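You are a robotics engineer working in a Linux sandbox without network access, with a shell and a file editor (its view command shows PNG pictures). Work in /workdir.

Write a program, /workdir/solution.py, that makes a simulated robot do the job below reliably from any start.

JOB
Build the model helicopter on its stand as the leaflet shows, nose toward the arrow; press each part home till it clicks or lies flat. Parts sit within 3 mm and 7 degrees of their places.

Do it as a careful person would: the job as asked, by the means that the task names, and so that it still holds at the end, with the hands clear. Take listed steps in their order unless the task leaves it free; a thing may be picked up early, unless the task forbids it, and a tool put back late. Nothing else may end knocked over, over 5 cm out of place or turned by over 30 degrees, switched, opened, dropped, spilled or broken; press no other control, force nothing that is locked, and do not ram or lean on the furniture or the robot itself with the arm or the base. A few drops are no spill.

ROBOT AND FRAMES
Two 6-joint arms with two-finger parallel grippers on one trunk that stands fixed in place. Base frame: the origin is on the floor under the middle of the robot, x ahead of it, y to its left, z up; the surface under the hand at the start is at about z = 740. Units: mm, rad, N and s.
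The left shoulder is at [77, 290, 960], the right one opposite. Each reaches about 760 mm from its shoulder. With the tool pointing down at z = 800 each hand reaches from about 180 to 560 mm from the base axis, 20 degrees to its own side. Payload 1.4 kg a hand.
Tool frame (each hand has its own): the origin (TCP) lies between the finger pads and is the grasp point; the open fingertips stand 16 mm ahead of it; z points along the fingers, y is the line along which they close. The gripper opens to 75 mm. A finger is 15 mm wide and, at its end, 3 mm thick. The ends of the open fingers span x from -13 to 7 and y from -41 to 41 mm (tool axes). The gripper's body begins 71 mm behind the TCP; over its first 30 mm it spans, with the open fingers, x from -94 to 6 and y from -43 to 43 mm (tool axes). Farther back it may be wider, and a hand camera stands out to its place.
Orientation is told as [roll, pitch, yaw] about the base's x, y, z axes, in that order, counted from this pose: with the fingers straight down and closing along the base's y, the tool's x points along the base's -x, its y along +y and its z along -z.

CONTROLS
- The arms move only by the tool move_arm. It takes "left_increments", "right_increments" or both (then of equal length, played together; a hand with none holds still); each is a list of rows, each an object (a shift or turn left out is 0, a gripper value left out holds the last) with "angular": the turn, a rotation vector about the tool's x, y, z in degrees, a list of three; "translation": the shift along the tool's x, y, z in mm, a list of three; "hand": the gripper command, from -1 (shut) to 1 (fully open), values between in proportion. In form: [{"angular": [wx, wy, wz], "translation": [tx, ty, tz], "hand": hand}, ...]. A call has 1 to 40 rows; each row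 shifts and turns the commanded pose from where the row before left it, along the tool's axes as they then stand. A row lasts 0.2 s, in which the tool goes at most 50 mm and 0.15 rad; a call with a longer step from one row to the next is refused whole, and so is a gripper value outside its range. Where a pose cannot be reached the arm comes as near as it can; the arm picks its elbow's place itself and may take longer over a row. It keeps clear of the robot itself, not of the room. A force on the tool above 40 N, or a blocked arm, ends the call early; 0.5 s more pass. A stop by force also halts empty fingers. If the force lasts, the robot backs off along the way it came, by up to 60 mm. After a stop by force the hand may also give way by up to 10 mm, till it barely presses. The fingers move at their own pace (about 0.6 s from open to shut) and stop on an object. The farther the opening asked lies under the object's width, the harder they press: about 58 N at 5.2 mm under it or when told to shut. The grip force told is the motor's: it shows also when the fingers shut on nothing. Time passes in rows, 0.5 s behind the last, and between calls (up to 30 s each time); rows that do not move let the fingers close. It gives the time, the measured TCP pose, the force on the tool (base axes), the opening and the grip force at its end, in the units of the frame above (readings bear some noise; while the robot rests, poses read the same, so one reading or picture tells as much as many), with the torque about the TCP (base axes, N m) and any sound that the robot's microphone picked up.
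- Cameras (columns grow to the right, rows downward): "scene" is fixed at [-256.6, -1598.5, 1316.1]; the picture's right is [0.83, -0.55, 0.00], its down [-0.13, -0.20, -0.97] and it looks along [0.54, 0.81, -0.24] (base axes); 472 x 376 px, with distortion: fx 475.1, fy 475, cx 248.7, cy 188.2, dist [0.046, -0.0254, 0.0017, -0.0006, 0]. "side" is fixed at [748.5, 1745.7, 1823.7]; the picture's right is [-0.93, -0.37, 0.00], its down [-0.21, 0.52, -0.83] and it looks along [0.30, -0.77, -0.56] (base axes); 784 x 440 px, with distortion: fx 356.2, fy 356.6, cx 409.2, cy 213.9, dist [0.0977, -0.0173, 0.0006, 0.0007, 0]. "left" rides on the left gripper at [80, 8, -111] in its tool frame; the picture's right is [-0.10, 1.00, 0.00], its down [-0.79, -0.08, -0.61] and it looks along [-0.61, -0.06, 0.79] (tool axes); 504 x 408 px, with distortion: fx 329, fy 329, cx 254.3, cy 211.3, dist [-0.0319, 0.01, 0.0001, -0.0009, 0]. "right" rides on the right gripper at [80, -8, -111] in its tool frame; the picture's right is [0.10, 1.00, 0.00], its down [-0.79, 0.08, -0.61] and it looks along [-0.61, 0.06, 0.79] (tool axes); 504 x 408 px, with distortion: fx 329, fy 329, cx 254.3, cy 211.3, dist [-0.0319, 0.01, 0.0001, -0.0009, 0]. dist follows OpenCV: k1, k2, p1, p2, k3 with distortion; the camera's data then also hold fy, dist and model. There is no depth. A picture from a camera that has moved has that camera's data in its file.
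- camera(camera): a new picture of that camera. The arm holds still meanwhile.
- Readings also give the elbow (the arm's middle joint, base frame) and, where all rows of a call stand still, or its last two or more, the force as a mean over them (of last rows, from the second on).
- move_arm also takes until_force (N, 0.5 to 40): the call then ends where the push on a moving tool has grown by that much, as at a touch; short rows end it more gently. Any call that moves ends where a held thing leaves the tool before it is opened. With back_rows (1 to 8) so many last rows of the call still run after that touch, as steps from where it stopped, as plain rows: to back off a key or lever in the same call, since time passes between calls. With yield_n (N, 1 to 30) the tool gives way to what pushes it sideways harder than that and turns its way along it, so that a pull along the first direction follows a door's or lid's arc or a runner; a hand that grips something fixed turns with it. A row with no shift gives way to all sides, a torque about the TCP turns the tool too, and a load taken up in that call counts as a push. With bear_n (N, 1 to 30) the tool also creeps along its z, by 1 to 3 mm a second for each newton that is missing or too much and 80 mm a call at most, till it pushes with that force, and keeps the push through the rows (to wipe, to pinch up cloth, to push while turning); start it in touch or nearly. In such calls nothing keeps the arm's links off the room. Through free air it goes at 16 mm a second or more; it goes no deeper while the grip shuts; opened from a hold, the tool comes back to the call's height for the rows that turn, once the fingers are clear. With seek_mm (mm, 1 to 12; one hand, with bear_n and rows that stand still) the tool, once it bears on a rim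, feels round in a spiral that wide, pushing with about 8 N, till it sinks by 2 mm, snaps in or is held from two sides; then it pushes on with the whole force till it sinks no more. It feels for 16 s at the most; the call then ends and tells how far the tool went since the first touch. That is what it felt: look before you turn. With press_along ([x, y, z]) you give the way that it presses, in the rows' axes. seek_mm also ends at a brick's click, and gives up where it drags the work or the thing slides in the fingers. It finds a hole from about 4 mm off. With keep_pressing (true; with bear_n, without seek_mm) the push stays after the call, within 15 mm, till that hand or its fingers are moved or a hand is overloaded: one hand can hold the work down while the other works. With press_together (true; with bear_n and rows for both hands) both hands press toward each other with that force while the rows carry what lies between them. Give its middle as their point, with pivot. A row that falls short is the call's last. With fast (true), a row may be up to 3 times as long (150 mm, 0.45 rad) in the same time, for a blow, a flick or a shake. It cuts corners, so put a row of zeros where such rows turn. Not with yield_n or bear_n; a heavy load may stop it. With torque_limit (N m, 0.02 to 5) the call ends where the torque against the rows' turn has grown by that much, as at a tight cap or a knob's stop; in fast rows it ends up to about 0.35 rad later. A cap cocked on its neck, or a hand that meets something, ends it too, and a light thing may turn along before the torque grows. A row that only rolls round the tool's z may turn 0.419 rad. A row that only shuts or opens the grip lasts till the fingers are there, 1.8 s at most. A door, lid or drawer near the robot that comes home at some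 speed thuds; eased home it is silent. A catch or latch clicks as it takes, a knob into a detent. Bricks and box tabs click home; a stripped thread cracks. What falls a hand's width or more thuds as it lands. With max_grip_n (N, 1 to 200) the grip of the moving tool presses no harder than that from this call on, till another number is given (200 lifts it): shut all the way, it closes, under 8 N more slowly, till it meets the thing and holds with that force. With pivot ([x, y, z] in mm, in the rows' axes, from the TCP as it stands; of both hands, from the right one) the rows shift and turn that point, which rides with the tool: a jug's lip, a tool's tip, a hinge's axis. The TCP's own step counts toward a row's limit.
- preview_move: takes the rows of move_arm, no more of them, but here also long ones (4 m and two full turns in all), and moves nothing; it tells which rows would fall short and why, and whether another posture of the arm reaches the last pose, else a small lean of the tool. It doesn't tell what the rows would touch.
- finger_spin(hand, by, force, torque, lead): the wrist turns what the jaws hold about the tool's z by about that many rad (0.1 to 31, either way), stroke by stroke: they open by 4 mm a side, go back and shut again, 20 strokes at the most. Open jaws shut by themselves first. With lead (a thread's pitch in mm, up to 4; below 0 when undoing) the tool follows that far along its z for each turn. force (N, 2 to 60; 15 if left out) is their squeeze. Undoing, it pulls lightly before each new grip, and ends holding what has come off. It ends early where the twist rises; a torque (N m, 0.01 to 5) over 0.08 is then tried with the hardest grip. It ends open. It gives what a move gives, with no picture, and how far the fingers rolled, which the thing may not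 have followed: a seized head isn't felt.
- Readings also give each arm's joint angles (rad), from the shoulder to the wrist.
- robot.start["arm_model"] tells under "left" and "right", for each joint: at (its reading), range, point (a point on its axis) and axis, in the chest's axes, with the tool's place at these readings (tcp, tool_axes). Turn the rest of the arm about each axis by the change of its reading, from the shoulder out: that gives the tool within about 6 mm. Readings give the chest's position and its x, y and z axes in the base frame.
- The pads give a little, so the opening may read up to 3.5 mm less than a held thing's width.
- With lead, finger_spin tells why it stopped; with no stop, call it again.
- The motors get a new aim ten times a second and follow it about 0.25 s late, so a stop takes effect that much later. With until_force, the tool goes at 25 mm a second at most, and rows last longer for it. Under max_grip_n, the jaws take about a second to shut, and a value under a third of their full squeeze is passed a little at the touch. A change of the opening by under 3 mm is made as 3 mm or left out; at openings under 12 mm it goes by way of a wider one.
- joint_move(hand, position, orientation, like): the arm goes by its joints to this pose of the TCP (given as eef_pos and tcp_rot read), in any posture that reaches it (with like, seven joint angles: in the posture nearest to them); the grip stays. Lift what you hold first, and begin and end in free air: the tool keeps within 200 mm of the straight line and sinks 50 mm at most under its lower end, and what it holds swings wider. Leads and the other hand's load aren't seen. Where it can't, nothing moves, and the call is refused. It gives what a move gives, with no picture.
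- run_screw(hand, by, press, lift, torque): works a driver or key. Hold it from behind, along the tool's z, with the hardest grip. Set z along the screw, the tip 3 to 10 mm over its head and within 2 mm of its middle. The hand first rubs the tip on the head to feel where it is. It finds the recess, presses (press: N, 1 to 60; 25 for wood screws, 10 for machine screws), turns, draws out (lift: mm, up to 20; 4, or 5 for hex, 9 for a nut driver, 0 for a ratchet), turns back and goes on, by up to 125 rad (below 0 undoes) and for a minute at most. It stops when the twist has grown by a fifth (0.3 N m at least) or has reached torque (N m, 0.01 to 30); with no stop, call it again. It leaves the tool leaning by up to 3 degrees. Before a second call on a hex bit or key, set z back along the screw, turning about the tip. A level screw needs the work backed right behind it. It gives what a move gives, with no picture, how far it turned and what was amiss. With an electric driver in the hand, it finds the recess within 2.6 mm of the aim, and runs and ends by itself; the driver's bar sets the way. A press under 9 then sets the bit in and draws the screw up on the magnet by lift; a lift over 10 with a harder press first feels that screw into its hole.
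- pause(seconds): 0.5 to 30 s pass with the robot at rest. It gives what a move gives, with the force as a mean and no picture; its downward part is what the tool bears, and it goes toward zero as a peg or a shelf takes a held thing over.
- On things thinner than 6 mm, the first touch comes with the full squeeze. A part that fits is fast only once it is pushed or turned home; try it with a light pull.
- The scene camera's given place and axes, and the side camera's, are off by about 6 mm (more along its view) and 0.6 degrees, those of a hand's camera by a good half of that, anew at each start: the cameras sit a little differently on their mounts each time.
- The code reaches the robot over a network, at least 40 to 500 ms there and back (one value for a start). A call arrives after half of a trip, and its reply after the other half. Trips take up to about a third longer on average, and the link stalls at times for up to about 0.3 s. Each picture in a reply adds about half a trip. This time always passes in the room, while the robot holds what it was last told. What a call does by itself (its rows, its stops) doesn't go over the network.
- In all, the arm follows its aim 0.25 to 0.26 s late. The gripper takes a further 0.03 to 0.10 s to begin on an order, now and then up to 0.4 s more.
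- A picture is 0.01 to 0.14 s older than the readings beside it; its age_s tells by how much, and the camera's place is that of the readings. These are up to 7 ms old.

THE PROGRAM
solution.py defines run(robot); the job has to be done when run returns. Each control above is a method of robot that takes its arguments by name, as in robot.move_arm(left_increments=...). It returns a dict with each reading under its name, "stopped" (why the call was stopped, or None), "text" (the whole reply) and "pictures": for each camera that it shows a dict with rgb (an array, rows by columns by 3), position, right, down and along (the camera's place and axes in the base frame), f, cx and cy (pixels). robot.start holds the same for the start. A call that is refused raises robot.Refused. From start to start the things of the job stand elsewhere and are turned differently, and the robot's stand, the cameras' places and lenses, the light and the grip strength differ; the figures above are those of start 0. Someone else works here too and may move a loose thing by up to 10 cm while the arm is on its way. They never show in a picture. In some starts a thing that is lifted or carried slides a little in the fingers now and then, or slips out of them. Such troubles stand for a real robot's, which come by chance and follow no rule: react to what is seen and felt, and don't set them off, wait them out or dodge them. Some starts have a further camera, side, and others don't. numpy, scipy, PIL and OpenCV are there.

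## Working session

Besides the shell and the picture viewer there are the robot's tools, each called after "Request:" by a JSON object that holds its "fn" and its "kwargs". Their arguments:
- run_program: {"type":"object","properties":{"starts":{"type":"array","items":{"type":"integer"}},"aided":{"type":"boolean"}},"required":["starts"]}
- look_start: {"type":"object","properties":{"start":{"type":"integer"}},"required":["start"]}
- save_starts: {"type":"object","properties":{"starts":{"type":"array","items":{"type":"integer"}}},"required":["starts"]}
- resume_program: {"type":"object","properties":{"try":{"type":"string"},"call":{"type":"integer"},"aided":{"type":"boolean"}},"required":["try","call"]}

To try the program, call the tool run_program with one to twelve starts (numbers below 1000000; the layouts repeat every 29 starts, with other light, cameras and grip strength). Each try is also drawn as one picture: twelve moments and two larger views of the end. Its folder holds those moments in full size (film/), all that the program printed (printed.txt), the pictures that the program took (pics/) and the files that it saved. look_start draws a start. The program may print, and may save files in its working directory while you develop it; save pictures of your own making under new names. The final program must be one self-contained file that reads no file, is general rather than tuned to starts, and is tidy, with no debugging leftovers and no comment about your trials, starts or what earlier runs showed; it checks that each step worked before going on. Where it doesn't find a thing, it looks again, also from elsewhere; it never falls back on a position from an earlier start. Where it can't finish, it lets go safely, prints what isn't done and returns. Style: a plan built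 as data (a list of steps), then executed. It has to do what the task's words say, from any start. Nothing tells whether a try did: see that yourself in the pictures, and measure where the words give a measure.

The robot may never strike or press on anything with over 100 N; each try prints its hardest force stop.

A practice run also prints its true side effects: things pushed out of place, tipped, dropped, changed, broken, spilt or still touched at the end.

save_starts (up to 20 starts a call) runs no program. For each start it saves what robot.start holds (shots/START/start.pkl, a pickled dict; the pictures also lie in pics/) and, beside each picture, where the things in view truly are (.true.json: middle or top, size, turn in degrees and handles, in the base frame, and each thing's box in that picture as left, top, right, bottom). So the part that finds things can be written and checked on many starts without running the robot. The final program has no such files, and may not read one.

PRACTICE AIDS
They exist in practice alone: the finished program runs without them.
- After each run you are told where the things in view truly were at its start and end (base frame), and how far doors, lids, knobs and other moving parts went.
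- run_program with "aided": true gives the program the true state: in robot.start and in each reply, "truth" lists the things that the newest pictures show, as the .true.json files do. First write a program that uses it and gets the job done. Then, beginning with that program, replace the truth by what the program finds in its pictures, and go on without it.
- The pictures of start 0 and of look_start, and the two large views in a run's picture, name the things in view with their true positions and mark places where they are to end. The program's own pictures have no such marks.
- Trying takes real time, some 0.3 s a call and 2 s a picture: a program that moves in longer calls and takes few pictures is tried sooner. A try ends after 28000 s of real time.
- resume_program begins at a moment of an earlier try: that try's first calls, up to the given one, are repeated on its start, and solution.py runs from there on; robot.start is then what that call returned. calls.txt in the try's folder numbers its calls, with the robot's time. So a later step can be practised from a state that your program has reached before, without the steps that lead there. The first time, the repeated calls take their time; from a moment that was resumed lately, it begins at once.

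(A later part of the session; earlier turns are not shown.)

```bash
cd /workdir && cat src/g_planner.py src/h_sight.py
```

```text
from f_world import *
# ---------------------------------------------------------------- planning

MOVE_COST = 4.0
TAKE_MARGIN, LEAVE_MARGIN = 11, 7
HOVER = 30.0
HULL = np.vstack([corners for corners, _ in both_fingers(FINGER + [FINGER_BASE], 0.01)] + HOUSING)
HULL_SLIDE = np.sign(HULL[:, 1]) * (HULL[:, 2] > -73) * (np.abs(HULL[:, 1]) < 40) / 2
HULL_ROOM = 1.5 + 5 * ramp(HULL[:, 2], 0, -60)


def hull_points(tools, openings):
    """The gripper's corners in the base frame, for any number of poses and openings."""
    points = HULL + np.multiply.outer(np.multiply.outer(openings, HULL_SLIDE), (0, 1, 0))
    return points @ np.swapaxes(tools[..., :3, :3], -1, -2) + tools[..., None, :3, 3]


def tightness(gap):
    return 0.25 * (5 - gap) ** 2 if gap > 1.2 else np.inf


class Station:
    """A pose at which a part is taken or left, with what each hand, grip and turn of the part costs there."""

    def __init__(self, planner, world, T, rise=HOVER, seat=False, skews=(0,)):
        self.planner, self.world, self.T, self.rise, self.seat, self.checked = planner, world, T, rise, seat, set()
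        grips, parts = planner.grips, T @ planner.kind.turns
        down, tilt = (np.einsum("sj,gj->gs", parts[:, 2, :3], grips[:, :3, axis]) for axis in (2, 1))
        g, turn = np.nonzero((down < -0.15) & (np.abs(tilt) * planner.widths[:, None] < 8) & (planner.fits | (not seat))[:, None])
        g, turn, skew = np.tile(g, len(skews)), np.tile(turn, len(skews)), np.repeat(skews, len(g))
        tools = parts[turn] @ grips[g]
        middles = tools[:, :3, 3] + 8 * tools[:, :3, 2]
        tools[:, :3, :3] = Rotation.from_rotvec(np.outer(skew, UP)).as_matrix() @ tools[:, :3, :3]
        tools[:, :3, 3] = middles - 8 * tools[:, :3, 2]
        openings = (planner.widths[g] + 16 * np.abs(np.sin(skew))) / np.cos(skew) + (LEAVE_MARGIN if seat else TAKE_MARGIN)
        points = hull_points(tools, openings)
        low = (points[..., 2] - TABLE - HULL_ROOM).min(1)
        keep = np.flatnonzero(low > 0)
        self.grip, self.turn, self.skew, self.tools, self.openings = (a[keep] for a in (g, turn, skew, tools, openings.clip(0, 75)))
        lean, tilt = np.arccos(-self.tools[:, 2, 2].clip(-1, 1)), np.arcsin(self.tools[:, 2, 1])
        cost = (lean / (0.65 if seat else 1.0)) ** 2 + (tilt * planner.widths[self.grip] / 5) ** 2
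        cost += (self.skew / 0.3) ** 2 + 1.5 * (self.skew != 0) + 0.5 * ramp(low[keep], 2, 0) + world.crowding(points[keep])
        self.cost = np.array([cost + world.strain(side, self.tools, lifted(self.tools, rise)) for side in SIDE])
        self.gather()

    def gather(self):
        self.best = np.full((len(SIDE), len(self.planner.grips)), np.inf)
        for best, cost in zip(self.best, self.cost):
            np.minimum.at(best, self.grip, cost)

    def confirm(self, k):
        """Adds the cost of near misses to a choice; tells whether that had been done before."""
        if k in self.checked:
            return True
        planner, tool, g = self.planner, self.tools[k], self.grip[k]
        shape = gripper(round(self.openings[k]))
        if planner.grip_is_free(g):
            gap = planner.kind.shape.gap(shape, inv(self.T @ planner.kind.turns[self.turn[k]]) @ tool, 3.5) + 1.5
            for height in np.arange(0, self.rise + 1, 10):
                gap = self.world.gap(shape, lifted(tool, height), gap, planner.part)
            self.cost[:, k] += tightness(gap)
        else:
            self.cost[:, self.grip == g] = np.inf
        self.checked.add(k)
        self.gather()
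        return False


class Pick:
    """One hand's cheapest use of a grip at a station."""

    def __init__(self, station, hand, grip):
        planner, k = station.planner, np.where(station.grip == grip, station.cost[hand], np.inf).argmin()
        self.station, self.index, self.side = station, k, list(SIDE)[hand]
        self.tool, self.opening, self.skew = station.tools[k], station.openings[k], station.skew[k]
        self.part = station.T @ planner.kind.turns[station.turn[k]]
        self.grip, self.width, self.fits = planner.grips[grip], planner.widths[grip], planner.fits[grip]


class Swing:
    """A pull with shut fingers on the blade of a rotor that lies too far off, which turns it toward the robot."""

    def __init__(self, world, part, end, angle):
        hub, along = part.T[:3, 3] * (1, 1, 0), end * part.T[:3, 0]
        behind = np.cross(UP, along)
        behind *= np.sign(behind[0])
        turn = -angle * np.sign(np.cross(along, behind)[2])
        self.after = shift(*hub) @ pose(rz(turn)) @ shift(*-hub) @ part.T
        facing = np.arctan2(behind[1], behind[0])
        tools, pulls = [], []
        for radius, aside, lean, roll in product((75, 100, 120), (-25, 0, 25), range(15, 46, 5), (-105, -80, -40, 0, 40, 80, 105)):
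            R = rz(facing + aside * DEG) @ ry(-lean * DEG) @ rz(roll * DEG) @ FINGERS_DOWN
            tip = hub + radius * along + (17 + lean / 5) * behind
            tools.append(pose(R, tip - 16 * R[:, 2] + UP * (TABLE + 3 + 5.6 * abs(R[2, 0]) + 2.8 * abs(R[2, 1]))))
            pulls.append(hub + rz(turn) @ (radius * along + 12 * behind) - tip)
        tools = np.array(tools)
        ends = tools + np.pad(np.array(pulls)[..., None], ((0, 0), (0, 1), (3, 0)))
        points = hull_points(tools, 0.0)
        base = MOVE_COST + np.arccos(-tools[:, 2, 2]) ** 2 * 3 + world.crowding(points)
        base += np.where((points[..., 2] - TABLE > HULL_ROOM).all(1), 0, np.inf)
        base += 3 * sum(world.gap(part.kind.shape, shift(*hub) @ pose(rz(a)) @ shift(*-hub) @ part.T, 2, part) < 2
                        for a in np.linspace(0, turn, 9)[1:])
        costs = np.array([base + world.strain(side, tools, lifted(tools, HOVER), ends) for side in SIDE])
        self.cost = np.inf
        for hand, k in zip(*np.unravel_index(costs.argsort(axis=None), costs.shape)):
            if costs[hand, k] >= self.cost:
                break
            gap = part.kind.shape.gap(gripper(0), inv(part.T) @ tools[k], 5)
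            for share in np.linspace(0, 1, 10):
                gap = world.gap(gripper(0), tools[k] + share * (ends[k] - tools[k]), gap, part)
            if costs[hand, k] + tightness(gap) < self.cost:
                self.cost, self.side, self.tool, self.end = costs[hand, k] + tightness(gap), list(SIDE)[hand], tools[k], ends[k]


class Planner:
    """Finds the cheapest way of a part to its seat: straight there, or by way of one or two rests on the table.

    If other steps come first, the part has to be put down where it can be taken again after them.
    """

    def __init__(self, world, step, part=None, held=None, first=()):
        self.world, self.kind, self.part, self.held, self.first, self.free = world, step.kind, part, held, first, {}
        grips = self.kind.grips + ([(held.grip, held.width, 0, held.fits)] if held else [])
        self.grips, self.widths, self.costs, self.fits = (np.array(column) for column in zip(*grips))
        later = world.after(first, part)
        self.goal, self.rests = Station(self, later, later.seat(step), step.entry + 10, seat=True), []

    def grip_is_free(self, g):
        if g not in self.free:
            shut = gripper(round(self.widths[g]) + 2)
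            self.free[g] = g == len(self.kind.grips) or self.kind.shape.gap(shut, self.grips[g], 1) > 0
        return self.free[g]

    def cheapest(self, start):
        """The cost and the picks, taking and leaving in turn, that are cheapest by what is known so far."""
        first = start.best if start else np.full_like(self.goal.best, np.inf)
        if self.held:
            first[list(SIDE).index(self.held.side), -1] = 0
        onward, layers = [self.goal.best + self.costs + MOVE_COST], []
        table = np.array([station.best for station in self.rests])
        for _ in range(2 if self.rests else 0):
            layers.append(table + (table + onward[-1]).min((1, 2), keepdims=True))
            onward.append(layers[-1].min(0) + self.costs + MOVE_COST)
        totals = first + np.array(onward)
        totals[0] += np.inf if self.first else 0
        level, hand, grip = np.unravel_index(totals.argmin(), totals.shape)
        if np.isinf(totals.min()):
            return np.inf, []
        picks = [Pick(start, hand, grip)] if start else []
        for i in reversed(range(level)):
            station = self.rests[layers[i][:, hand, grip].argmin()]
            picks.append(Pick(station, hand, grip))
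            hand, grip = np.unravel_index((station.best + onward[i]).argmin(), station.best.shape)
            picks.append(Pick(station, hand, grip))
        return totals.min(), picks + [Pick(self.goal, hand, grip)]

    def search(self, T=None):
        start = None
        if self.part:
            squares_up = self.kind.shape.radius < 69 and (self.kind.folds < ROUND or T[2, 2] < 0.9)
            start = Station(self, self.world, T, skews=np.array([0, -18, 18, -33, 33] if squares_up else [0]) * DEG)
            if np.isinf(start.best.min()):
                return np.inf, []
        while True:
            cost, picks = self.cheapest(start)
            if all([pick.station.confirm(pick.index) for pick in picks]):
                if self.rests or cost < 2 * MOVE_COST + 1:
                    return cost, picks
                crowded = self.world.after(self.first, self.part, keep=True)
                self.rests = [Station(self, crowded, rest) for rest in crowded.free_rests(self.kind, self.part)]
                if not self.rests:
                    return cost, picks

    def solve(self):
        """The least cost and its moves: picks, after a swing if that helps."""
        cost, moves = self.search(self.part and self.part.T)
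        if self.part and self.kind.shape.radius > 70 and self.kind.folds == 2 and cost > 3.5 * MOVE_COST:
            for end, angle in product((-1, 1), (45 * DEG, 65 * DEG, 85 * DEG)):
                swing = Swing(self.world, self.part, end, angle)
                if swing.cost + MOVE_COST < cost:
                    onward, picks = self.search(swing.after)
                    if swing.cost + onward < cost:
                        cost, moves = swing.cost + onward, [swing] + picks
        return cost, moves
from g_planner import *
# ---------------------------------------------------------------- seeing the things

GOOD_FIT = 0.4


@cache
def hand_outline(opening):
    housing = box(-100, 8, -48 - opening / 2, 48 + opening / 2, -80, -44)
    return Shape(both_fingers(FINGER, opening) + [(housing, "dark")], 99)


def on_table(thing, turn, travel):
    """Covariance for a thing that may have turned and slid on the table."""
    return thing.freedom() @ np.diag([turn * DEG, travel, travel]) ** 2 @ thing.freedom().T


class Held:
    """A part in a hand; grip is the tool's pose in the part's frame, doubt the covariance of the part's pose."""

    def __init__(self, side, kind, grip, doubt, width, fits):
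        self.side, self.kind, self.grip, self.doubt, self.width, self.fits = side, kind, grip, doubt, width, fits
        self.taken, self.quality = grip, 0.0


class Sight:
    """Finds and measures the world's things in pictures."""

    def __init__(self, world):
        self.world, self.cal = world, world.cal

    def hand(self, picture):
        return hand_outline(round(picture.opening)), inv(self.cal.mount(picture.side))

    def screens(self, picture, shape, T, ignore=None):
        """What may stand between the camera and a shape at pose T: the hand, its load and other things."""
        view, middle = inv(self.cal.camera(picture)), move(T, shape.middle)
        found = [(*self.hand(picture), 0.7)]
        others = [(thing.kind.shape, view @ thing.T) for thing in self.world.things if thing is not ignore]
        if picture.held and picture.held is not ignore:
            others.append((picture.held.kind.shape, found[0][1] @ inv(picture.held.grip)))
        for other, place in others:
            there = move(place, other.middle)
            if norm(unit(there) - unit(middle)) < other.radius / norm(there) + shape.radius / norm(middle) + 0.05:
                found.append((other, place, 0.0))
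        return found

    def hidden(self, picture):
        """The pixels that the hand and the known things take up."""
        shape, T = self.hand(picture)
        view = inv(self.cal.camera(picture))
        mask = picture.covered([(fingers(round(picture.opening)), T)], 3)
        mask |= picture.covered([(thing.kind.shape, view @ thing.T) for thing in self.world.things], 3)
        mask[int(picture.project(move(T, [5, 0, -46]))[1]):] = True
        return mask

    def learn_mount(self, picture):
        """Places the camera on its hand by the outline of the empty fingers."""
        T, cov = self.cal.expect(picture, None)
        housing = Shape(hand_outline(round(picture.opening)).pieces[-1:], 99)
        fit = Fit(picture, fingers(round(picture.opening, 1)), T, cov, [(housing, T, 0)], outline_only=True)
        if fit.quality > 0.5:
            self.cal.add(picture, None, fit)
            self.cal.solve()

    def fit(self, picture, thing, doubt):
        T, cov = self.cal.expect(picture, thing)
        return Fit(picture, thing.kind.shape, T, cov + doubt, self.screens(picture, thing.kind.shape, T, thing))

    def measure(self, picture, thing, doubt=0):
        """Refines a resting thing's place and the calibration; tells whether the thing is where it was thought."""
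        fit = self.fit(picture, thing, doubt + (0 if thing.column else on_table(thing, 3, 2)))
        record("measure", picture, thing.kind, fit)  # DEV
        if fit.quality < GOOD_FIT or fit.seen < 12:
            return False
        self.cal.add(picture, thing, fit)
        self.cal.solve()
        return True

    def measure_grip(self, picture, part, pick, hand):
        """Notes how a part that still rests on the table sits between the shut fingers; tells whether it does."""
        if abs(picture.opening - pick.width + 1) > 3.5 + 25 * abs(pick.skew):
            return False
        T, cov = self.cal.expect(picture, Landmark(part.T))
        in_jaws = carry(pick.grip, spread([1.5, 4, 1.5], [2.5, 0.4, 2.5]))
        T, cov = fuse(inv(pick.grip @ self.cal.mount(hand.side)), in_jaws + on_table(part, 20 * abs(pick.skew), 0),
                      T, cov + on_table(part, 1.5 + 200 * abs(pick.skew), 1.5) + spread(40 * abs(pick.tool[2, 1]) / pick.width, 0.3))
        fit = Fit(picture, part.kind.shape, T, cov, self.screens(picture, part.kind.shape, T, part))
        record("grip", picture, part.kind, fit)  # DEV
        hand.held = Held(hand.side, part.kind, inv(self.cal.mount(hand.side) @ fit.T), fit.cov, picture.opening, pick.fits)
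        hand.held.quality = fit.quality
        log("grip", untwist(inv(pick.grip) @ hand.held.grip) / ([DEG] * 3 + [1] * 3), "q", fit.quality, int(fit.seen))  # DEV
        return True

    def follow_grip(self, picture, held):
        """Brings a held part's place in the hand up to date."""
        shape, mount = held.kind.shape, self.cal.mount(held.side)
        T = inv(held.taken @ mount)
        screens = self.screens(picture, shape, T, held)
        fit, slid = (Fit(picture, shape, T, held.doubt + carry(held.grip, play), screens)
                     for play in (spread([0.3, 0.7, 0.3], [0.3, 0.1, 0.3]), spread([1.5, 8, 3], [3, 0.3, 3])))
        if slid.quality > fit.quality + 0.08:
            fit, held.taken, held.doubt = slid, inv(mount @ slid.T), slid.cov
            log("slid")  # DEV
        record("held", picture, held.kind, fit)  # DEV
        held.grip, held.quality = inv(mount @ fit.T), fit.quality

    def locate(self, picture, thing, play=1.0):
        """Where this picture shows a part of the model, for the hand that took it."""
        stand = self.world.built[STAND]
        T, cov = self.cal.expect(picture, stand)
        within = inv(stand.T) @ thing.T
        T, cov = T @ within, carry(inv(within), cov) + spread(play * np.array([0.4, 0.4, 1]), play * np.array([1, 1, 0.6]))
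        fit = Fit(picture, thing.kind.shape, T, cov, self.screens(picture, thing.kind.shape, T, thing))
        record("locate", picture, thing.kind, fit)  # DEV
        log("   locate", thing.kind.name, untwist(inv(T) @ fit.T) / ([DEG] * 3 + [1] * 3), "q", fit.quality, int(fit.seen))  # DEV
        return self.cal.camera(picture) @ fit.T

    def judge(self, kind, T, finders):
        """A guess refined in the pictures that show it best, and how well all pictures bear it out."""
        thing, qualities = Thing(kind, T), []
        views = sorted(((finder.shown(kind.shape, T) / norm(finder.camera[:3, 3] - T[:3, 3]), i)
                        for i, finder in enumerate(finders)), reverse=True)
        finders = [finders[i] for share, i in views if share > 0.55 * views[0][0]]
        for finder, doubt in zip(finders, (on_table(thing, 400 / kind.shape.radius, 3), on_table(thing, 2, 1))):
            fit = self.fit(finder.picture, thing, doubt)
            seen = untwist(inv(thing.T) @ finder.camera @ fit.T)
            thing.T = thing.T @ twist(thing.freedom() @ thing.freedom().T @ seen)
            qualities.append(fit.quality)
        if not finders:
            return 0.0, thing, []
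        colour = np.mean([finder.agreement(kind.shape, thing.T) for finder in finders])
        record("judge", finders[0].picture, kind, thing.T[:3, 3], colour, qualities)  # DEV
        return colour * np.mean(qualities) * (1 - 0.1 / len(finders)), thing, [finder.picture for finder in finders]

    def find(self, kinds, pictures, near=None, within=np.inf):
        """Looks for one more thing of one of these kinds, and adds it to the world if it is there."""
        finders = [Finder(picture, self.cal.camera(picture), self.hidden(picture)) for picture in pictures]
        judged = []
        for kind in kinds:
            guesses = [guess for finder in finders for guess in finder.find(kind.shape, kind.rests, near, within)]
            guesses.sort(key=lambda guess: -guess[0])
            distinct = []
            for score, T in guesses:
                if score > max(0.3, guesses[0][0] - 0.3) and not any(kind.alike(T, other) for other in distinct):
                    distinct.append(T)
            judged += [self.judge(kind, T, finders) for T in distinct[:7]]
        score, thing, views = max(judged, key=lambda j: j[0], default=(0, None, None))
        log("find", thing and thing.kind.name, " ".join("%.2f" % j[0] for j in judged), thing and thing.T[:3, 3])  # DEV
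        if score < 0.25:
            return None
        for picture in views[:2]:
            self.measure(picture, thing)
        if thing.kind is BLOCK_WITH_SHAFT:
            self.world.things.append(Thing(BLOCK, thing.T))
            thing = Thing(SHAFT, thing.T @ IN_BLOCK)
        self.world.things.append(thing)
        return thing

    def map_ground(self, pictures):
        """Marks the ground that no picture shows as bare table or as one of the known things."""
        bare = GRID[..., 0] < 230
        cells = np.dstack([GRID, np.full(GRID.shape[:2], TABLE)])
        for picture in pictures:
            view = inv(self.cal.camera(picture))
            known = picture.covered([(thing.kind.shape, view @ thing.T) for thing in self.world.things], 4)
            free = np.maximum(picture.colour_maps()[0], known) * (known | ~self.hidden(picture))
            seen = move(view, cells)
            uv = picture.project(seen)
            bare |= (sample(cv2.medianBlur(free.astype(np.float32), 5), uv) > 0.4) & picture.inside(uv) & (seen[..., 2] > 0)
        for size, operation in ((5, cv2.MORPH_OPEN), (7, cv2.MORPH_CLOSE)):
            bare = cv2.morphologyEx(bare.astype(np.uint8), operation, np.ones((size, size), np.uint8)) > 0
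        self.world.room = CELL * (ndimage.distance_transform_edt(bare) - ndimage.distance_transform_edt(~bare))
```

```bash
cd /workdir && cat src/i_hand.py src/j_fitting.py src/z_dev.py
```

```text
from h_sight import *
# ---------------------------------------------------------------- moving a hand

PARKED = np.array([-0.7, -0.3, 2.0, 1.3, np.pi / 2, 0])
GRIP_FORCE = 40
STIFFNESS = np.array([75, 75, 70, 10, 10, 8]) * 1000.0  # N mm / rad, joint by joint


class Trouble(Exception):
    """A move did not go as planned."""


class Dropped(Trouble):
    """The part has left the fingers."""


class Hand:
    def __init__(self, robot, side, world):
        self.robot, self.side, self.world, self.cal = robot, side, world, world.cal
        self.held, self.parked, self.sounds, self.bias = None, False, "", np.zeros(6)
        self.table = table_colour([robot.start["pictures"][side]["rgb"]])
        self.note(robot.start)
        self.aim = self.q

    def note(self, reply):
        side = self.side
        R = Rotation.from_euler("xyz", reply[side + "_tcp_rot"]).as_matrix() @ FINGERS_DOWN
        self.q = backward(side, pose(R, reply[side + "_eef_pos"]))[0] + self.bias
        self.opening = max(0.0, reply[side + "_gripper_width"])
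        self.force = np.array(reply.get(side + "_mean force", reply[side + "_contact_force"]))
        self.stopped = reply.get("stopped")
        self.sounds += "".join(line for line in reply["text"].splitlines() if line.startswith("heard"))
        CLOCK[0] = reply["time"]  # DEV
        for line in reply["text"].split("\n"):  # DEV
            if line and not line.startswith(("left_", "right_", "left joints", "right joints", "time", "chest", "head")): log("   >", line[:200].split("; the commanded")[0])  # DEV

    @property
    def T(self):
        return self.cal.tool(self.side, self.q)

    def play(self, rows, **options):
        for first in range(0, len(rows), 40):
            self.note(self.robot.move_arm(**{self.side + "_increments": rows[first:first + 40]}, **options))
            if self.held and "left the tool" in (self.stopped or ""):
                raise Dropped()
            if self.stopped:
                return

    def follow(self, postures, pace=45.0, start=None, wait=2, **options):
        """Goes in straight lines through the poses of these joint readings, by so many mm a row."""
        rows, last = [], forward(self.side, self.q if start is None else start)
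        for goal in (forward(self.side, q) for q in postures):
            way, start = untwist(inv(last) @ goal), last
            count = int(max(norm(way[3:]) / pace, norm(way[:3]) / (0.0031 * pace))) + 1
            for i in range(count):
                step = untwist(inv(last) @ start @ twist(way * (i + 1) / count))
                rows.append({"angular": (step[:3] / DEG).tolist(), "translation": step[3:].tolist()})
                last = last @ twist(step)
        self.parked = False
        self.play(rows + [{}] * wait, **options)
        self.aim = self.q if self.stopped else postures[-1]

    def posture(self, T):
        return np.clip(self.cal.reading(self.side, T)[0], JOINT_LOW, JOINT_HIGH)

    def line(self, T, pace=12.0, **options):
        self.follow([self.posture(T)], pace, **options)

    def miss(self, T):
        return (T - self.T)[:3, 3]

    def home_in(self, T, across, upright):
        """Corrects for the joints' give until the tool is this near to a pose."""
        for _ in range(5):
            miss = self.miss(T)
            if norm(miss[:2]) < across and abs(miss[2]) < upright and norm(untwist(inv(self.T) @ T)[:3]) < 0.8 * DEG:
                break
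            self.line(lifted(T, -0.4 * miss[2]))

    def bodies(self, q, opening):
        T = self.cal.tool(self.side, q)
        return [(gripper(round(opening)), T)] + ([(self.held.kind.shape, T @ inv(self.held.grip))] if self.held else [])

    def outline(self, q, opening):
        return np.vstack([move(T, shape.vertices) for shape, T in self.bodies(q, opening)])

    def raised(self, q, height, inward):
        """A posture like q with everything above a height, drawn toward the shoulder by a share of the rise."""
        T, rise = forward(self.side, q), max(0, height - self.outline(q, self.opening)[:, 2].min())
        back = unit((shoulder(self.side) - T[:3, 3]) * (1, 1, 0))
        q = backward(self.side, shift(*(rise * (UP + inward * back))) @ T)[0] if rise else q
        return np.clip(q, JOINT_LOW + (0.02, 0.02, 0.12, 0.02, 0.02, 0.02), JOINT_HIGH - 0.02)

    def route(self, goal, opening):
        """Postures from here to a goal by the lowest way that keeps clear of everything."""
        def gap(q):
            return min(self.world.gap(shape, T, 22) for shape, T in self.bodies(q, opening))

        ends = [(forward(self.side, q)[:3, 3], gap(q), self.outline(q, opening)[:, 2].min()) for q in (self.q, goal)]
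        crowding = max(self.world.crowding(self.outline(q, opening)) for q in (self.q, goal))
        best = np.inf, []
        for height, inward in product(np.arange(self.world.safe_height, TABLE + 260, 35), (0.1, 0.6, 1.3)):
            corners = [self.q, self.raised(self.q, height, inward), self.raised(goal, height, inward), goal]
            legs = [np.linspace(a, b, int(np.abs((b - a) * (1.6, 1.6, 1.3, 1, 1, 1)).max() / 0.075) + 2)[1:]
                    for a, b in zip(corners, corners[1:])]
            cost = (height - self.world.safe_height) / 400
            for q in np.vstack(legs):
                points, place = self.outline(q, opening), forward(self.side, q)[:3, 3]
                wanted = min([22] + [there + 0.15 * norm(place - end) - 1.5 for end, there, _ in ends])
                floor = min([self.world.safe_height - 12] + [low + 0.4 * norm((place - end)[:2]) - 4 for end, _, low in ends])
                cost += (max(0, wanted - gap(q)) / 3) ** 2 + (max(0, floor - points[:, 2].min()) / 10) ** 2
                cost += 0.2 * max(0, self.world.crowding(points) - crowding)
                if cost > best[0]:
                    break
            best = min(best, (cost, list(np.vstack(legs))), key=lambda option: option[0])
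            if best[0] < 0.1 + (height - self.world.safe_height) / 400:
                break
        if best[0] > 1: log("route cost", best[0])  # DEV
        return best[1]

    def travel(self, T, opening=None):
        goal = self.posture(T)
        if opening is not None and opening < self.opening - 3:
            self.open(opening)
        near = norm(self.miss(T)) < 12 and np.abs(goal - self.q).max() < 0.15
        self.follow([goal] if near else self.route(goal, self.opening))
        if self.stopped:
            raise Trouble("the %s hand met something on its way" % self.side)
        if opening is not None and opening > self.opening + 3:
            self.open(opening)
        if norm(self.miss(T)) > 5:
            self.line(T)

    def park(self):
        if not self.parked:
            self.travel(self.cal.tool(self.side, PARKED))
            self.parked = True

    def open(self, width):
        self.play([{"hand": float(np.clip(width / 37.5 - 1, -1, 1))}])

    def shut(self):
        self.play([{"hand": -1.0}], max_grip_n=GRIP_FORCE)

    def picture(self):
        """A picture from the hand at rest; the hand's readings are brought into line with the camera's."""
        for _ in range(4):
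            data = self.robot.camera(camera=self.side)["pictures"][self.side]
            picture = Picture(data, self.side, self.opening, self.table, self.held)
            if norm((forward(self.side, picture.q) - forward(self.side, self.q - self.bias))[:3, 3]) < 1.8:
                break
            log("moving")  # DEV
            self.note(self.robot.pause(seconds=0.5))
        self.bias, self.aim, self.q = self.bias + picture.q - self.q, self.aim + picture.q - self.q, picture.q
        picture.number = len(SHOTS); SHOTS.append(dict(data=data, side=self.side, opening=self.opening, table=self.table, time=CLOCK[0]))  # DEV
        return picture

    def give(self, force):
        """How far the soft joints must be aimed beyond their readings for the held part's foot to push with a force."""
        T, points, axes = chain(self.side, self.q)
        return np.cross(axes, move(T, inv(self.held.grip)[:3, 3]) - points) @ force / STIFFNESS

    def lean(self, T, force, pace=4.0):
        """Aims at a tool pose and, beyond it, at a push with a force."""
        self.follow([self.posture(T) + self.give(force)], pace, self.aim)

    def bear(self, force):
        """Brings the downward push up to a force."""
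        self.follow([self.aim + self.give((self.force[2] - force) * UP)], 5.0, self.aim, 3)

    def relax(self):
        """Brings the arm's aim back to where the tool is, so that it no longer pushes."""
        for _ in range(3):
            self.follow([self.q], 8.0, self.aim)
            if self.force[2] < 2.5:
                break
SHOTS = []  # DEV
from i_hand import *
# ---------------------------------------------------------------- fitting a part by feel

FLEX = 0.25  # mm that the readings sink for each newton without the part moving
TOUCH = 3.0


class Fitting:
    """One try at putting the held part into its seat."""

    def __init__(self, hand, step, seat):
        self.hand, self.step, self.seat, self.tool = hand, step, seat, seat @ hand.held.grip

    def offset(self):
        return (self.hand.T @ inv(self.hand.held.grip) - self.seat)[:3, 3]

    def height(self):
        return self.offset()[2] + FLEX * max(0, self.hand.force[2])

    def state(self, tag, *a):  # DEV
        x = untwist(inv(self.seat) @ self.hand.T @ inv(self.hand.held.grip))  # DEV
        log(tag, x[:3] / DEG, self.offset(), "h", self.height(), "F", self.hand.force, *a)  # DEV

    def land(self):
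        """Lowers the part till it touches; tells whether it has gone in."""
        for height in (8, 5, 2.5):
            self.hand.line(lifted(self.tool, self.step.entry + height), 3)
        self.state("above")  # DEV
        for _ in range(6):
            self.hand.lean(lifted(self.tool, self.height() - 2), -TOUCH * UP, 2.5)
            self.state("land")  # DEV
            if self.hand.force[2] > 0.6 * TOUCH or self.height() < self.step.entry - 4:
                break
        return self.height() < self.step.entry - 3

    def feel(self, reach, legs=12):
        """Rubs the part lightly to and fro over the rim, in a star; tells whether it has dropped in."""
        hand, rim = self.hand, self.height()
        push, drag, bias = TOUCH, 0.8, np.zeros(3)
        start = np.arctan2(-self.offset()[1], -self.offset()[0])
        for leg in range(legs):
            spot = reach * rz(start + leg * 160 * DEG)[:, 0]
            way = unit((spot - self.offset()) * (1, 1, 0))
            hand.lean(shift(*spot) @ lifted(self.tool, rim), drag * way + bias - push * UP)
            self.state("leg", spot[:2], "drag", drag, "push", push)  # DEV
            if self.height() < rim - 2.2:
                return True
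            miss = (spot - self.offset()) * (1, 1, 0)
            drag = np.clip(drag + 0.12 * miss @ way, 0, 2.5)
            bias += 0.06 * miss
            push += 0.5 * (TOUCH - hand.force[2])
        return False

    def withdraw(self):
        self.hand.relax()
        self.hand.line(lifted(self.tool, self.step.entry + 13))

    def press(self):
        """Slides the part down and presses it; tells whether it is home."""
        hand = self.hand
        for _ in range(6):
            before = self.height()
            if before < 4:
                break
            hand.follow([hand.posture(lifted(self.tool, max(before - 30, -1)))], 3, hand.aim, 3, until_force=10)
            self.state("slide")  # DEV
            if self.height() > before - 3:
                break
        for force in (6, 10, 14, 18, 23, 28):
            hand.bear(force)
            self.state("press %d" % force)  # DEV
            if hand.sounds or self.step.kind is MOTOR and force > 6:
                break
        height = self.height()
        hand.relax()
        self.state("relaxed")  # DEV
        return bool(hand.sounds) or height < 5
from k_job import *  # DEV
STEPS, RESUME, CHECKS, CALLS = 14, None, [], [0]  # DEV
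import io, base64, zlib  # DEV
class Counter:  # DEV
    def __init__(self, robot): self.r, self.start = robot, robot.start  # DEV
    def __getattr__(self, name):  # DEV
        def call(**a):  # DEV
            CALLS[0] += 1  # DEV
            return getattr(self.r, name)(**a)  # DEV
        return call  # DEV
def checkpoint(builder, step):  # DEV
    names = {id(k): n for n, k in globals().items() if isinstance(k, Kind) or n in ("Builder", "World", "Calibration", "Thing", "Landmark", "Sight", "Hand", "Held")}  # DEV
    class P(pickle.Pickler):  # DEV
        def persistent_id(self, o): return "robot" if isinstance(o, Counter) else names.get(id(o))  # DEV
    f = io.BytesIO(); P(f).dump((builder, PLAN.index(step), CALLS[0], CLOCK[0]))  # DEV
    CHECKS.append((CALLS[0], step.kind.name, bool(builder.holder()), zlib.compress(f.getvalue()))); log("CHECK", CALLS[0])  # DEV
def restore(blob, robot):  # DEV
    class U(pickle.Unpickler):  # DEV
        def persistent_load(self, n): return robot if n == "robot" else globals()[n]  # DEV
    return U(io.BytesIO(zlib.decompress(blob))).load()  # DEV
def begin(robot):  # DEV
    robot = Counter(robot)  # DEV
    if not RESUME: return Builder(robot), 0  # DEV
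    builder, first, CALLS[0], CLOCK[0] = restore(base64.b64decode(RESUME), robot)  # DEV
    return builder, first  # DEV
def finish():  # DEV
    pickle.dump((SHOTS, EVENTS, CHECKS), open("log.pkl", "wb")); log("cpu", time.process_time())  # DEV
```

```bash
cd /workdir && cat src/k_job.py; cat dev/plantest.py; cat dev/heldtest.py; cat dev/ck.py; cat dev/lv.py; ls runs dev
```

```text
from j_fitting import *
# ---------------------------------------------------------------- the job

# Tool poses from which the left hand overlooks its half of the table: x, y, z, heading and lean; the right one mirrors them.
OVERLOOKS = [(240, 130, 980, 0, 0), (390, 110, 970, 0, 0), (490, 110, 950, -10, 12), (490, 400, 950, 10, 12),
             (390, 430, 970, 0, 0), (240, 440, 980, 0, 0)]
SEARCH_ORDER = [[FRAME], [GEAR], [CANOPY], [UPPER_ROTOR], [LOWER_ROTOR], [BLOCK, BLOCK_WITH_SHAFT], [SHAFT], [TAIL],
                [BATTERY], [FLYBAR], [MOTOR], [MOTOR], [RECEIVER], [SWASHPLATE], [SPACER]]


class Builder:
    def __init__(self, robot):
        self.robot, self.world = robot, World()
        self.cal, self.sight = self.world.cal, Sight(self.world)
        self.hands = {side: Hand(robot, side, self.world) for side in SIDE}

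    def use(self, side):
        """One hand at work, with the other out of its way."""
        for hand in self.hands.values():
            if hand.side != side:
                hand.park()
        return self.hands[side]

    def holder(self):
        return next((hand for hand in self.hands.values() if hand.held), None)

    # ---- looking round

    def overlook(self, hand, places):
        pictures, s = [], SIDE[hand.side]
        for x, y, z, heading, lean in places:
            hand.travel(pose(rz(s * heading * DEG) @ ry(-lean * DEG) @ FINGERS_DOWN, (x, s * y, z)), 75)
            pictures.append(hand.picture())
        return pictures

    def viewpoints(self, hand, point, distances):
        """Postures from which the hand's camera has a point in plain view, with the gripper clear of the table."""
        mount, toward = self.cal.mount(hand.side), point - shoulder(hand.side)
        sight = mount[:3, :3] @ (0, -0.25, 0.97)
        tools = []
        for heading, lean, distance in product(np.arange(-100, 101, 20), (-25, -10, 5, 20, 35), distances):
            R = rz(np.arctan2(toward[1], toward[0]) + heading * DEG) @ ry(-lean * DEG) @ FINGERS_DOWN
            tools.append(pose(R, point - R @ (mount[:3, 3] + distance * sight)))
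        tools = np.array(tools)
        postures, room = self.cal.reading(hand.side, tools)
        points = hull_points(tools, 75.0)
        good = (room > 0.1) & (points[..., 2].min(1) > self.world.safe_height - 5) & (self.world.crowding(points) < 0.3)
        good &= (points[..., 0] < 640 + 0.6 * (points[..., 2] - TABLE)).all(1)
        return list(postures[good])

    def calibrate(self, hand, stand):
        """Looks at the stand from postures that differ as much as they can."""
        postures = self.viewpoints(hand, stand.T[:3, 3], (260, 320))
        chosen = [postures[len(postures) // 2]]
        while len(chosen) < 6:
            chosen.append(max(postures, key=lambda q: norm(np.array(chosen) - q).min()))
        for q, opening in zip(sorted(chosen, key=lambda q: q[5]), (75, 50, 26, 12, 50, 75)):
            hand.travel(self.cal.tool(hand.side, q), opening)
            picture = hand.picture()
            self.sight.learn_mount(picture)
            self.sight.measure(picture, stand)

    def survey(self):
        pictures, stand = [], None
        for side in SIDE:
            hand = self.use(side)
            own = self.overlook(hand, OVERLOOKS[::-1])
            hand.table = table_colour([picture.rgb for picture in own])
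            for picture in own:
                picture.table = hand.table
            self.sight.learn_mount(own[0])
            stand = stand or self.sight.find([STAND], own[-3:])
            self.calibrate(hand, stand)
            pictures += own
        self.world.built[STAND], stand.seated = stand, True
        for kinds in SEARCH_ORDER:
            if kinds != [SHAFT] or not self.world.loose(SHAFT):
                self.sight.find(kinds, pictures)
        self.sight.map_ground(pictures)
        self.world.safe_height = TABLE + 65

    def confirm(self, hand, part):
        """Whether a loose part is where it was thought to be; if not, it is looked for nearby."""
        picture, before = hand.picture(), part.T
        if self.sight.measure(picture, part):
            return norm(part.kind.offset(before, part.T)[3:]) < 8
        log("not there")  # DEV
        self.world.things.remove(part)
        self.sight.find([part.kind], [picture], before[:3, 3], 130)
        return False

    def search(self, kind):
        for side in SIDE:
            if self.sight.find([kind], self.overlook(self.use(side), OVERLOOKS)):
                return
        raise Trouble("the %s is nowhere to be seen" % kind.name)

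    # ---- handling

    def approach(self, side, part, tool):
        """Goes over a tool pose at a part and looks; gives how the part's place was corrected, or None."""
        hand, before, above = self.use(side), part.T, lifted(tool, HOVER)
        hand.travel(above, next((w for w in (75, 55, 40) if self.world.gap(gripper(w), above, 7) >= 7), 25))
        return part.kind.nearest(part.T, before) @ inv(before) if self.confirm(hand, part) else None

    def swing(self, part, swing):
        hand, correction = self.hands[swing.side], self.approach(swing.side, part, swing.tool)
        if correction is not None:
            hand.open(0)
            hand.line(lifted(correction @ swing.tool, 2), until_force=8)
            hand.home_in(correction @ swing.tool, 2, 1.5)
            hand.line(correction @ swing.end, 8, until_force=12)
            log("swung", hand.miss(correction @ swing.end), hand.stopped)  # DEV
            hand.line(lifted(hand.T, HOVER))
            self.world.things.remove(part)
            hand.open(75)
            self.sight.find([part.kind], [hand.picture()], part.T[:3, 3], 100)

    def take(self, part, pick):
        hand, correction = self.hands[pick.side], self.approach(pick.side, part, pick.tool)
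        if correction is None:
            return
        tool = correction @ pick.tool
        hand.open(pick.opening)
        hand.home_in(lifted(tool, HOVER), 1.5, 6)
        hand.line(tool, until_force=12)
        log("down", hand.miss(tool), hand.stopped, hand.force)  # DEV
        hand.home_in(tool, 1.2, 1.2)
        hand.shut()
        log("shut", hand.miss(tool), "width", hand.opening, pick.width, hand.force)  # DEV
        picture = hand.picture()
        part.T = correction @ pick.part
        if not self.sight.measure_grip(picture, part, pick, hand):
            hand.open(pick.opening)
        else:
            self.world.things.remove(part)
        hand.line(lifted(hand.T, HOVER))

    def leave(self, pick):
        hand = self.hands[pick.side]
        hand.travel(lifted(pick.tool, 20))
        if not self.check_grip(hand, hand.picture()):
            return
        kind, tool = hand.held.kind, pick.part @ hand.held.grip
        hand.line(lifted(tool, 6))
        hand.line(lifted(tool, -4), 3, wait=3)
        hand.relax()
        log("set down", hand.miss(tool), hand.stopped, hand.force)  # DEV
        hand.open(hand.opening + TAKE_MARGIN)
        hand.held, part = None, Thing(kind, pick.part)
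        self.world.things.append(part)
        hand.line(lifted(hand.T, HOVER))
        self.confirm(hand, part)

    def check_grip(self, hand, picture):
        """Whether the part still sits in the hand about as it did."""
        before = hand.held.grip
        if hand.opening < hand.held.width - 4.5:
            log("lost")  # DEV
            hand.held = None
            return False
        self.sight.follow_grip(picture, hand.held)
        change = hand.held.kind.offset(inv(before), inv(hand.held.grip))
        log("in hand", change[:3] / DEG, change[3:], "q", hand.held.quality)  # DEV
        return norm(change[:3]) < 6 * DEG and norm(change[3:]) < 4

    def seat(self, step, pick):
        hand, world = self.hands[pick.side], self.world
        hand.travel(lifted(pick.tool, step.entry + 12))
        hand.sounds, sc = "", [DEG] * 3 + [1] * 3
        for attempt in range(5):
            picture = hand.picture()
            if not self.check_grip(hand, picture):
                return False
            seat = step.kind.nearest(self.sight.locate(picture, world.built[step.host]) @ step.seat, pick.part)
            fitting = Fitting(hand, step, seat)
            if fitting.land() or fitting.feel(1.8 + 0.5 * attempt):
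                break
            fitting.withdraw()
        else:
            raise Trouble("no entry")
        home = fitting.press()
        hand.picture()
        hand.open(hand.opening + LEAVE_MARGIN)
        hand.held = None
        world.build(step)
        hand.line(lifted(hand.T, 30))
        hand.open(next((w for w in (75, 55, 40) if self.world.gap(gripper(w), hand.T, 7) >= 7), hand.opening))
        picture = hand.picture()
        host = self.sight.locate(picture, world.built[step.host])
        log("RESULT", step.kind.name, step.kind.offset(host @ step.seat, self.sight.locate(picture, world.built[step.kind], 3)) / sc)  # DEV
        if not home:
            raise Trouble("stuck")
        return True

    # ---- the steps

    def act(self, step, part, moves):
        """Makes the first of the moves; tells whether that seated the part."""
        log(step.kind.name, describe(moves))  # DEV
        if not moves:
            raise Trouble("no way was found to bring the %s to its place" % step.kind.name)
        if isinstance(moves[0], Swing):
            self.swing(part, moves[0])
        elif part:
            self.take(part, moves[0])
        elif moves[0].station.seat:
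            return self.seat(step, moves[0])
        else:
            self.leave(moves[0])
        return False

    def do(self, step):
        for _ in range(14):
            checkpoint(self, step)  # DEV
            if self.holder():
                part, (_, moves) = None, Planner(self.world, step, held=self.holder().held).solve()
            else:
                if not self.world.loose(step.kind):
                    self.search(step.kind)
                part, (_, moves) = min(((part, Planner(self.world, step, part).solve()) for part in self.world.loose(step.kind)),
                                       key=lambda way: way[1][0])
            try:
                if self.act(step, part, moves):
                    return
            except Dropped:
                self.holder().held = None
        raise Trouble("the %s would not go into its place" % step.kind.name)


def describe(moves):  # DEV
    lean = lambda T: '%+d' % (np.degrees(np.arccos(-T[2, 2])) * (-1 if T[2, 0] > 0 else 1)) + ('/t%d' % np.degrees(np.arcsin(T[2, 1])) if abs(T[2, 1]) > .05 else '')  # DEV
    return ' '.join('SW:' + a.side[0] + lean(a.tool) if isinstance(a, Swing) else a.side[0] + lean(a.tool) + ('s%d' % (a.skew / DEG) if a.skew else '') + 'w%d' % a.width for a in moves)  # DEV


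def run(robot):
    builder, first = begin(robot)  # DEV
    try:
        if not RESUME:  # DEV
            builder.survey()
        for step in PLAN[first:STEPS]:
            builder.do(step)
    except Trouble as trouble:
        print("Not done:", trouble)
    except Exception:  # DEV
        import traceback; traceback.print_exc(file=__import__("sys").stdout)  # DEV
    finish()  # DEV
import sys,json,glob,time
sys.path.insert(0,'/workdir/src')
from g_planner import *
np.set_printoptions(precision=1,suppress=True,linewidth=220)
K={'building stand':STAND,'flight battery':BATTERY,'swashplate':SWASHPLATE,'lower rotor':LOWER_ROTOR,'upper rotor':UPPER_ROTOR,'rotor spacer':SPACER,'landing gear':GEAR,'helicopter frame':FRAME,'main shaft':SHAFT,'tail boom':TAIL,'shaft block':BLOCK,'motor':MOTOR,'receiver':RECEIVER,'canopy':CANOPY,'flybar':FLYBAR}
def truth_pose(t,alt=0):
    k=K[t['name']];rest=k.rests[0][0]
    if k is TAIL and t['tilt']: rest=k.rests[1+alt][0]
    if k is SHAFT and not t['tilt']: rest=lifted(IN_BLOCK,TABLE)
    if k is MOTOR and not t['tilt']: rest=k.rests[1][0]
    T=placed(0,0,t['yaw']*DEG,rest);T[:2,3]+=np.array(t['centre'][:2])-move(T,k.shape.middle)[:2];return k,T
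def layout(s):
    th={}
    for f in glob.glob(f'/workdir/shots/{s}/pics/*.true.json'):
        for t in json.load(open(f))['things']: th[t['name'],tuple(t['centre'])]=t
    w=World();w.things=[Thing(*truth_pose(t,s%2)) for t in th.values() if t['name'] in K]
    w.built[STAND]=[t for t in w.things if t.kind is STAND][0];return w
def lean(T): return '%+d'%(np.degrees(np.arccos(-T[2,2]))*(-1 if T[2,0]>0 else 1))+('/t%d'%np.degrees(np.arcsin(T[2,1])) if abs(T[2,1])>.05 else '')
def desc(p): return ' '.join('SW:'+a.side[0]+lean(a.tool)+'@%d'%norm((a.end-a.tool)[:3,3]) if isinstance(a,Swing) else a.side[0]+lean(a.tool)+('s%d'%(a.skew/DEG) if a.skew else '')+('b' if not a.fits else '') for a in p)
def do(w,part,moves):
    w.things.remove(part);T=moves[0].after if isinstance(moves[0],Swing) else moves[1].station.T
    w.things.append(Thing(part.kind,T))
if __name__=='__main__':
  for s in (map(int,sys.argv[1:]) if sys.argv[1:] else range(29)):
    w=layout(s);out=[];t0=time.time()
    for i,st in enumerate(PLAN):
        for j in range(i+1,len(PLAN)):
            for part in w.loose(PLAN[j].kind)*2:
                part=([t for t in w.loose(PLAN[j].kind) if t is part]+[None])[0] if part.kind is MOTOR else w.loose(PLAN[j].kind)[0]
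                if part is None or (j==2 and part.kind is MOTOR) or (i==2 and j==3 and 0): continue
                if part.later is None: part.later=Planner(w.after(PLAN[i:j],part),PLAN[j],part).solve()[0]
                if part.later>15 and getattr(part,'asked',-1)!=i:
                    part.asked=i
                    now,moves=Planner(w,PLAN[j],part,first=PLAN[i:j]).solve()
                    if now<part.later-1.5 and (now<17 or j==i+1 or now<Planner(w.after(PLAN[i:i+1],part),PLAN[j],part,first=PLAN[i+1:j]).solve()[0]-.3):
                        out.append('[%d:%s %.0f<%.0f %s]'%(i,part.kind.name[:5],now,part.later,desc(moves)));do(w,part,moves)
        c=w.loose(st.kind)
        if c:
            (cost,p),part=min(((Planner(w,st,x).solve(),x) for x in c),key=lambda a:a[0][0])
            if cost>(12 if st.kind not in(MOTOR,SHAFT,TAIL) else 16): out.append('%s %.0f(%s)'%(st.kind.name[:5],cost,desc(p)))
            w.things.remove(part)
        else: out.append(st.kind.name[:5]+'?')
        w.build(st)
    print(s,'%ds'%(time.time()-t0),'; '.join(out),flush=True)
"""python dev/heldtest.py [kind..]: broad and tight in-hand fits on all logged held pictures, relative to the grip picture"""
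import sys,glob,os
sys.path.insert(0,'/workdir/dev')
from lv import *
np.set_printoptions(precision=1,suppress=True,linewidth=200)
def pairs(kinds):
    for f in sorted(glob.glob('/workdir/runs/*/log.pkl')):
        run=f.split('/')[-2];S,E=load(run);A=None
        if run<'016': continue
        for tag,n,name,a in E:
            if kinds and name not in kinds: continue
            if tag=='grip': A=a[0][0];k=0;yield run,tag,n,KINDS[name],S[n],A
            elif tag=='held' and A is not None:
                k+=1
                if k<=3: yield run,tag,n,KINDS[name],S[n],A
if __name__=='__main__':
    line=''
    for run,tag,n,k,s,A in pairs([a for a in sys.argv[1:]]):
        p=pic(s);M=CAMERA_MOUNT[p.side];grip=inv(M@A)
        scr=[(hand_outline(round(p.opening)),inv(M),0.7)]
        tight,broad=(Fit(p,k.shape,A,carry(grip,c),scr) for c in (spread([.4,.8,.4],[.5,.2,.5]),spread([1.5,8,3],[3,.3,3])))
        c=lambda X:move(M@X,k.shape.middle)
        d=c(broad.T)-c(A);r=(M@A)[:3,:3]@k.offset(A,broad.T)[:3]/DEG
        if tag=='grip': print(line);line='%s %d %s:'%(run[1:3]+'/'+run[9:],n,k.name[:6])
        line+=' | %.2f %.2f r%+.1f x%+.1f z%+.1f'%(tight.quality,broad.quality,r[1],d[0],d[2])
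    print(line)
"""helpers to open checkpoints offline"""
import sys,glob
sys.path.insert(0,'/workdir/src');sys.path.insert(0,'/workdir/dev')
from z_dev import *
import z_dev
def checks(run): return pickle.load(open(glob.glob('/workdir/runs/%s*/log.pkl'%run)[0],'rb'))
def at(run,call):
    c=[c for c in checks(run)[2] if c[0]==call][-1];return restore(c[3],None)[0]
def pic(s,held=None): return Picture(s['data'],s['side'],s['opening'],s['table'],held)
"""python dev/lv.py RUN [list] | RUN n1 n2 a-b ... [z=zoom] [raw] [c=cols]: montage of the program's pictures with fits -> v/a.png"""
import sys,pickle
sys.path.insert(0,'/workdir/src')
from h_sight import *
import c_parts
KINDS={k.name:k for k in vars(c_parts).values() if isinstance(k,Kind)}
def load(run):
    import glob
    f=glob.glob('/workdir/runs/%s*/log.pkl'%run)[0]
    return pickle.load(open(f,'rb'))[:2]
def pic(s):
    return Picture(s['data'],s['side'],s['opening'],s['table'])
def draw(img,p,shape,T,col,z,o=(0,0)):
    k=visible_edges(p,shape,T)
    for u,v in ((p.project(move(T,shape.point[k]))+.5-o)*z-.5):
        cv2.circle(img,(int(round(u)),int(round(v))),1 if z>1.5 else 0,col,-1)
if __name__=='__main__':
    S,E=load(sys.argv[1]);args=sys.argv[2:]
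    if not args or args==['list']:
        for i,s in enumerate(S):
            ev=[e for e in E if e[1]==i and e[0]!='judge']
            print(i,'%.0f'%s['time'],s['side'][0],' '.join('%s:%s:%.2f'%(e[0],e[2],e[3][0][1]) for e in ev))
        sys.exit()
    z=float(next((a[2:] for a in args if a.startswith('z=')),1));raw='raw' in args;cols=int(next((a[2:] for a in args if a.startswith('c=')),3))
    out=next((a[2:] for a in args if a.startswith('o=')),'a')
    ns=[]
    for a in args:
        if a[0].isdigit(): ns+=list(range(int(a.split('-')[0]),int(a.split('-')[-1])+1))
    tiles=[]
    for n in ns:
        s=S[n];p=pic(s);img=np.clip(p.rgb,0,255).astype(np.uint8)
        if 'bright' in args: img=(255*(img/255.)**0.6).astype(np.uint8)
        ev=[e for e in E if e[1]==n and e[0]!='judge' and e[2]];o=np.zeros(2)
        H,W=img.shape[:2]
        if z>1:
            c=p.project(move(inv(CAMERA_MOUNT[s['side']]),np.array([0,0,22.])))
            if 'ev' in args and ev: c=p.project(move(ev[-1][3][0][0],KINDS[ev[-1][2]].shape.middle))
            o=np.clip(np.round(c-np.array([W,H])/z/2),0,[W-W/z,H-H/z]).astype(int)
            img=img[o[1]:o[1]+int(H/z),o[0]:o[0]+int(W/z)]
        img=cv2.resize(img,None,fx=z,fy=z,interpolation=cv2.INTER_CUBIC if z>1 else cv2.INTER_AREA)
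        img=cv2.resize(img,(504,408)) if z>=1 and img.shape[:2]!=(408,504) and abs(img.shape[0]-408)<6 and abs(img.shape[1]-504)<6 else img
        if not raw:
            for e in ev:
                T,q,seen,guess=e[3][0]
                if 'guess' in args: draw(img,p,KINDS[e[2]].shape,guess,(255,255,0),z,o)
                draw(img,p,KINDS[e[2]].shape,T,(0,255,0) if e[0] in('held','grip') else (255,0,255) if e[0]=='locate' else (0,255,255),z,o)
        cv2.putText(img,'%d %.0fs %s '%(n,s['time'],s['side'][0])+' '.join('%s %.2f'%(e[2][:6],e[3][0][1]) for e in ev),(3,12),0,0.4,(255,255,255),1)
        tiles.append(img)
    h,w=max(t.shape[0] for t in tiles),max(t.shape[1] for t in tiles)
    M=np.zeros((h*((len(tiles)+cols-1)//cols),w*min(cols,len(tiles)),3),np.uint8)
    for i,t in enumerate(tiles): M[i//cols*h:i//cols*h+t.shape[0],i%cols*w:i%cols*w+t.shape[1]]=t
    cv2.imwrite('/workdir/v/%s.png'%out,M[...,::-1])
dev:
012_start0.dim.pkl
012_start0.pkl
012_start1.dim.pkl
012_start1.pkl
012_start2.dim.pkl
012_start2.pkl
012_start20.dim.pkl
012_start20.pkl
D.pkl
ck.py
cols.pkl
cols.py
det.py
det2.py
det3.py
dimfit.py
ffit.py
heldtest.py
lv.py
o0.txt
ov.py
pdbg.py
plantest.py
pm.py
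pmap.py
pr.sh
resid.py
scene.py
st.py
zoom.py

runs:
002_start1
004_start0
005_start0
006_start0
007_start0
008_start0
009_start0
010_start0
011_start0
012_start0
012_start1
012_start2
012_start20
013_start0
014_start0
014_start2
015_start0
016_start0
016_start2
017_start0
017_start2
018_start0
018_start2
019_start0
019_start2
020_start0
020_start2
021_start0
```

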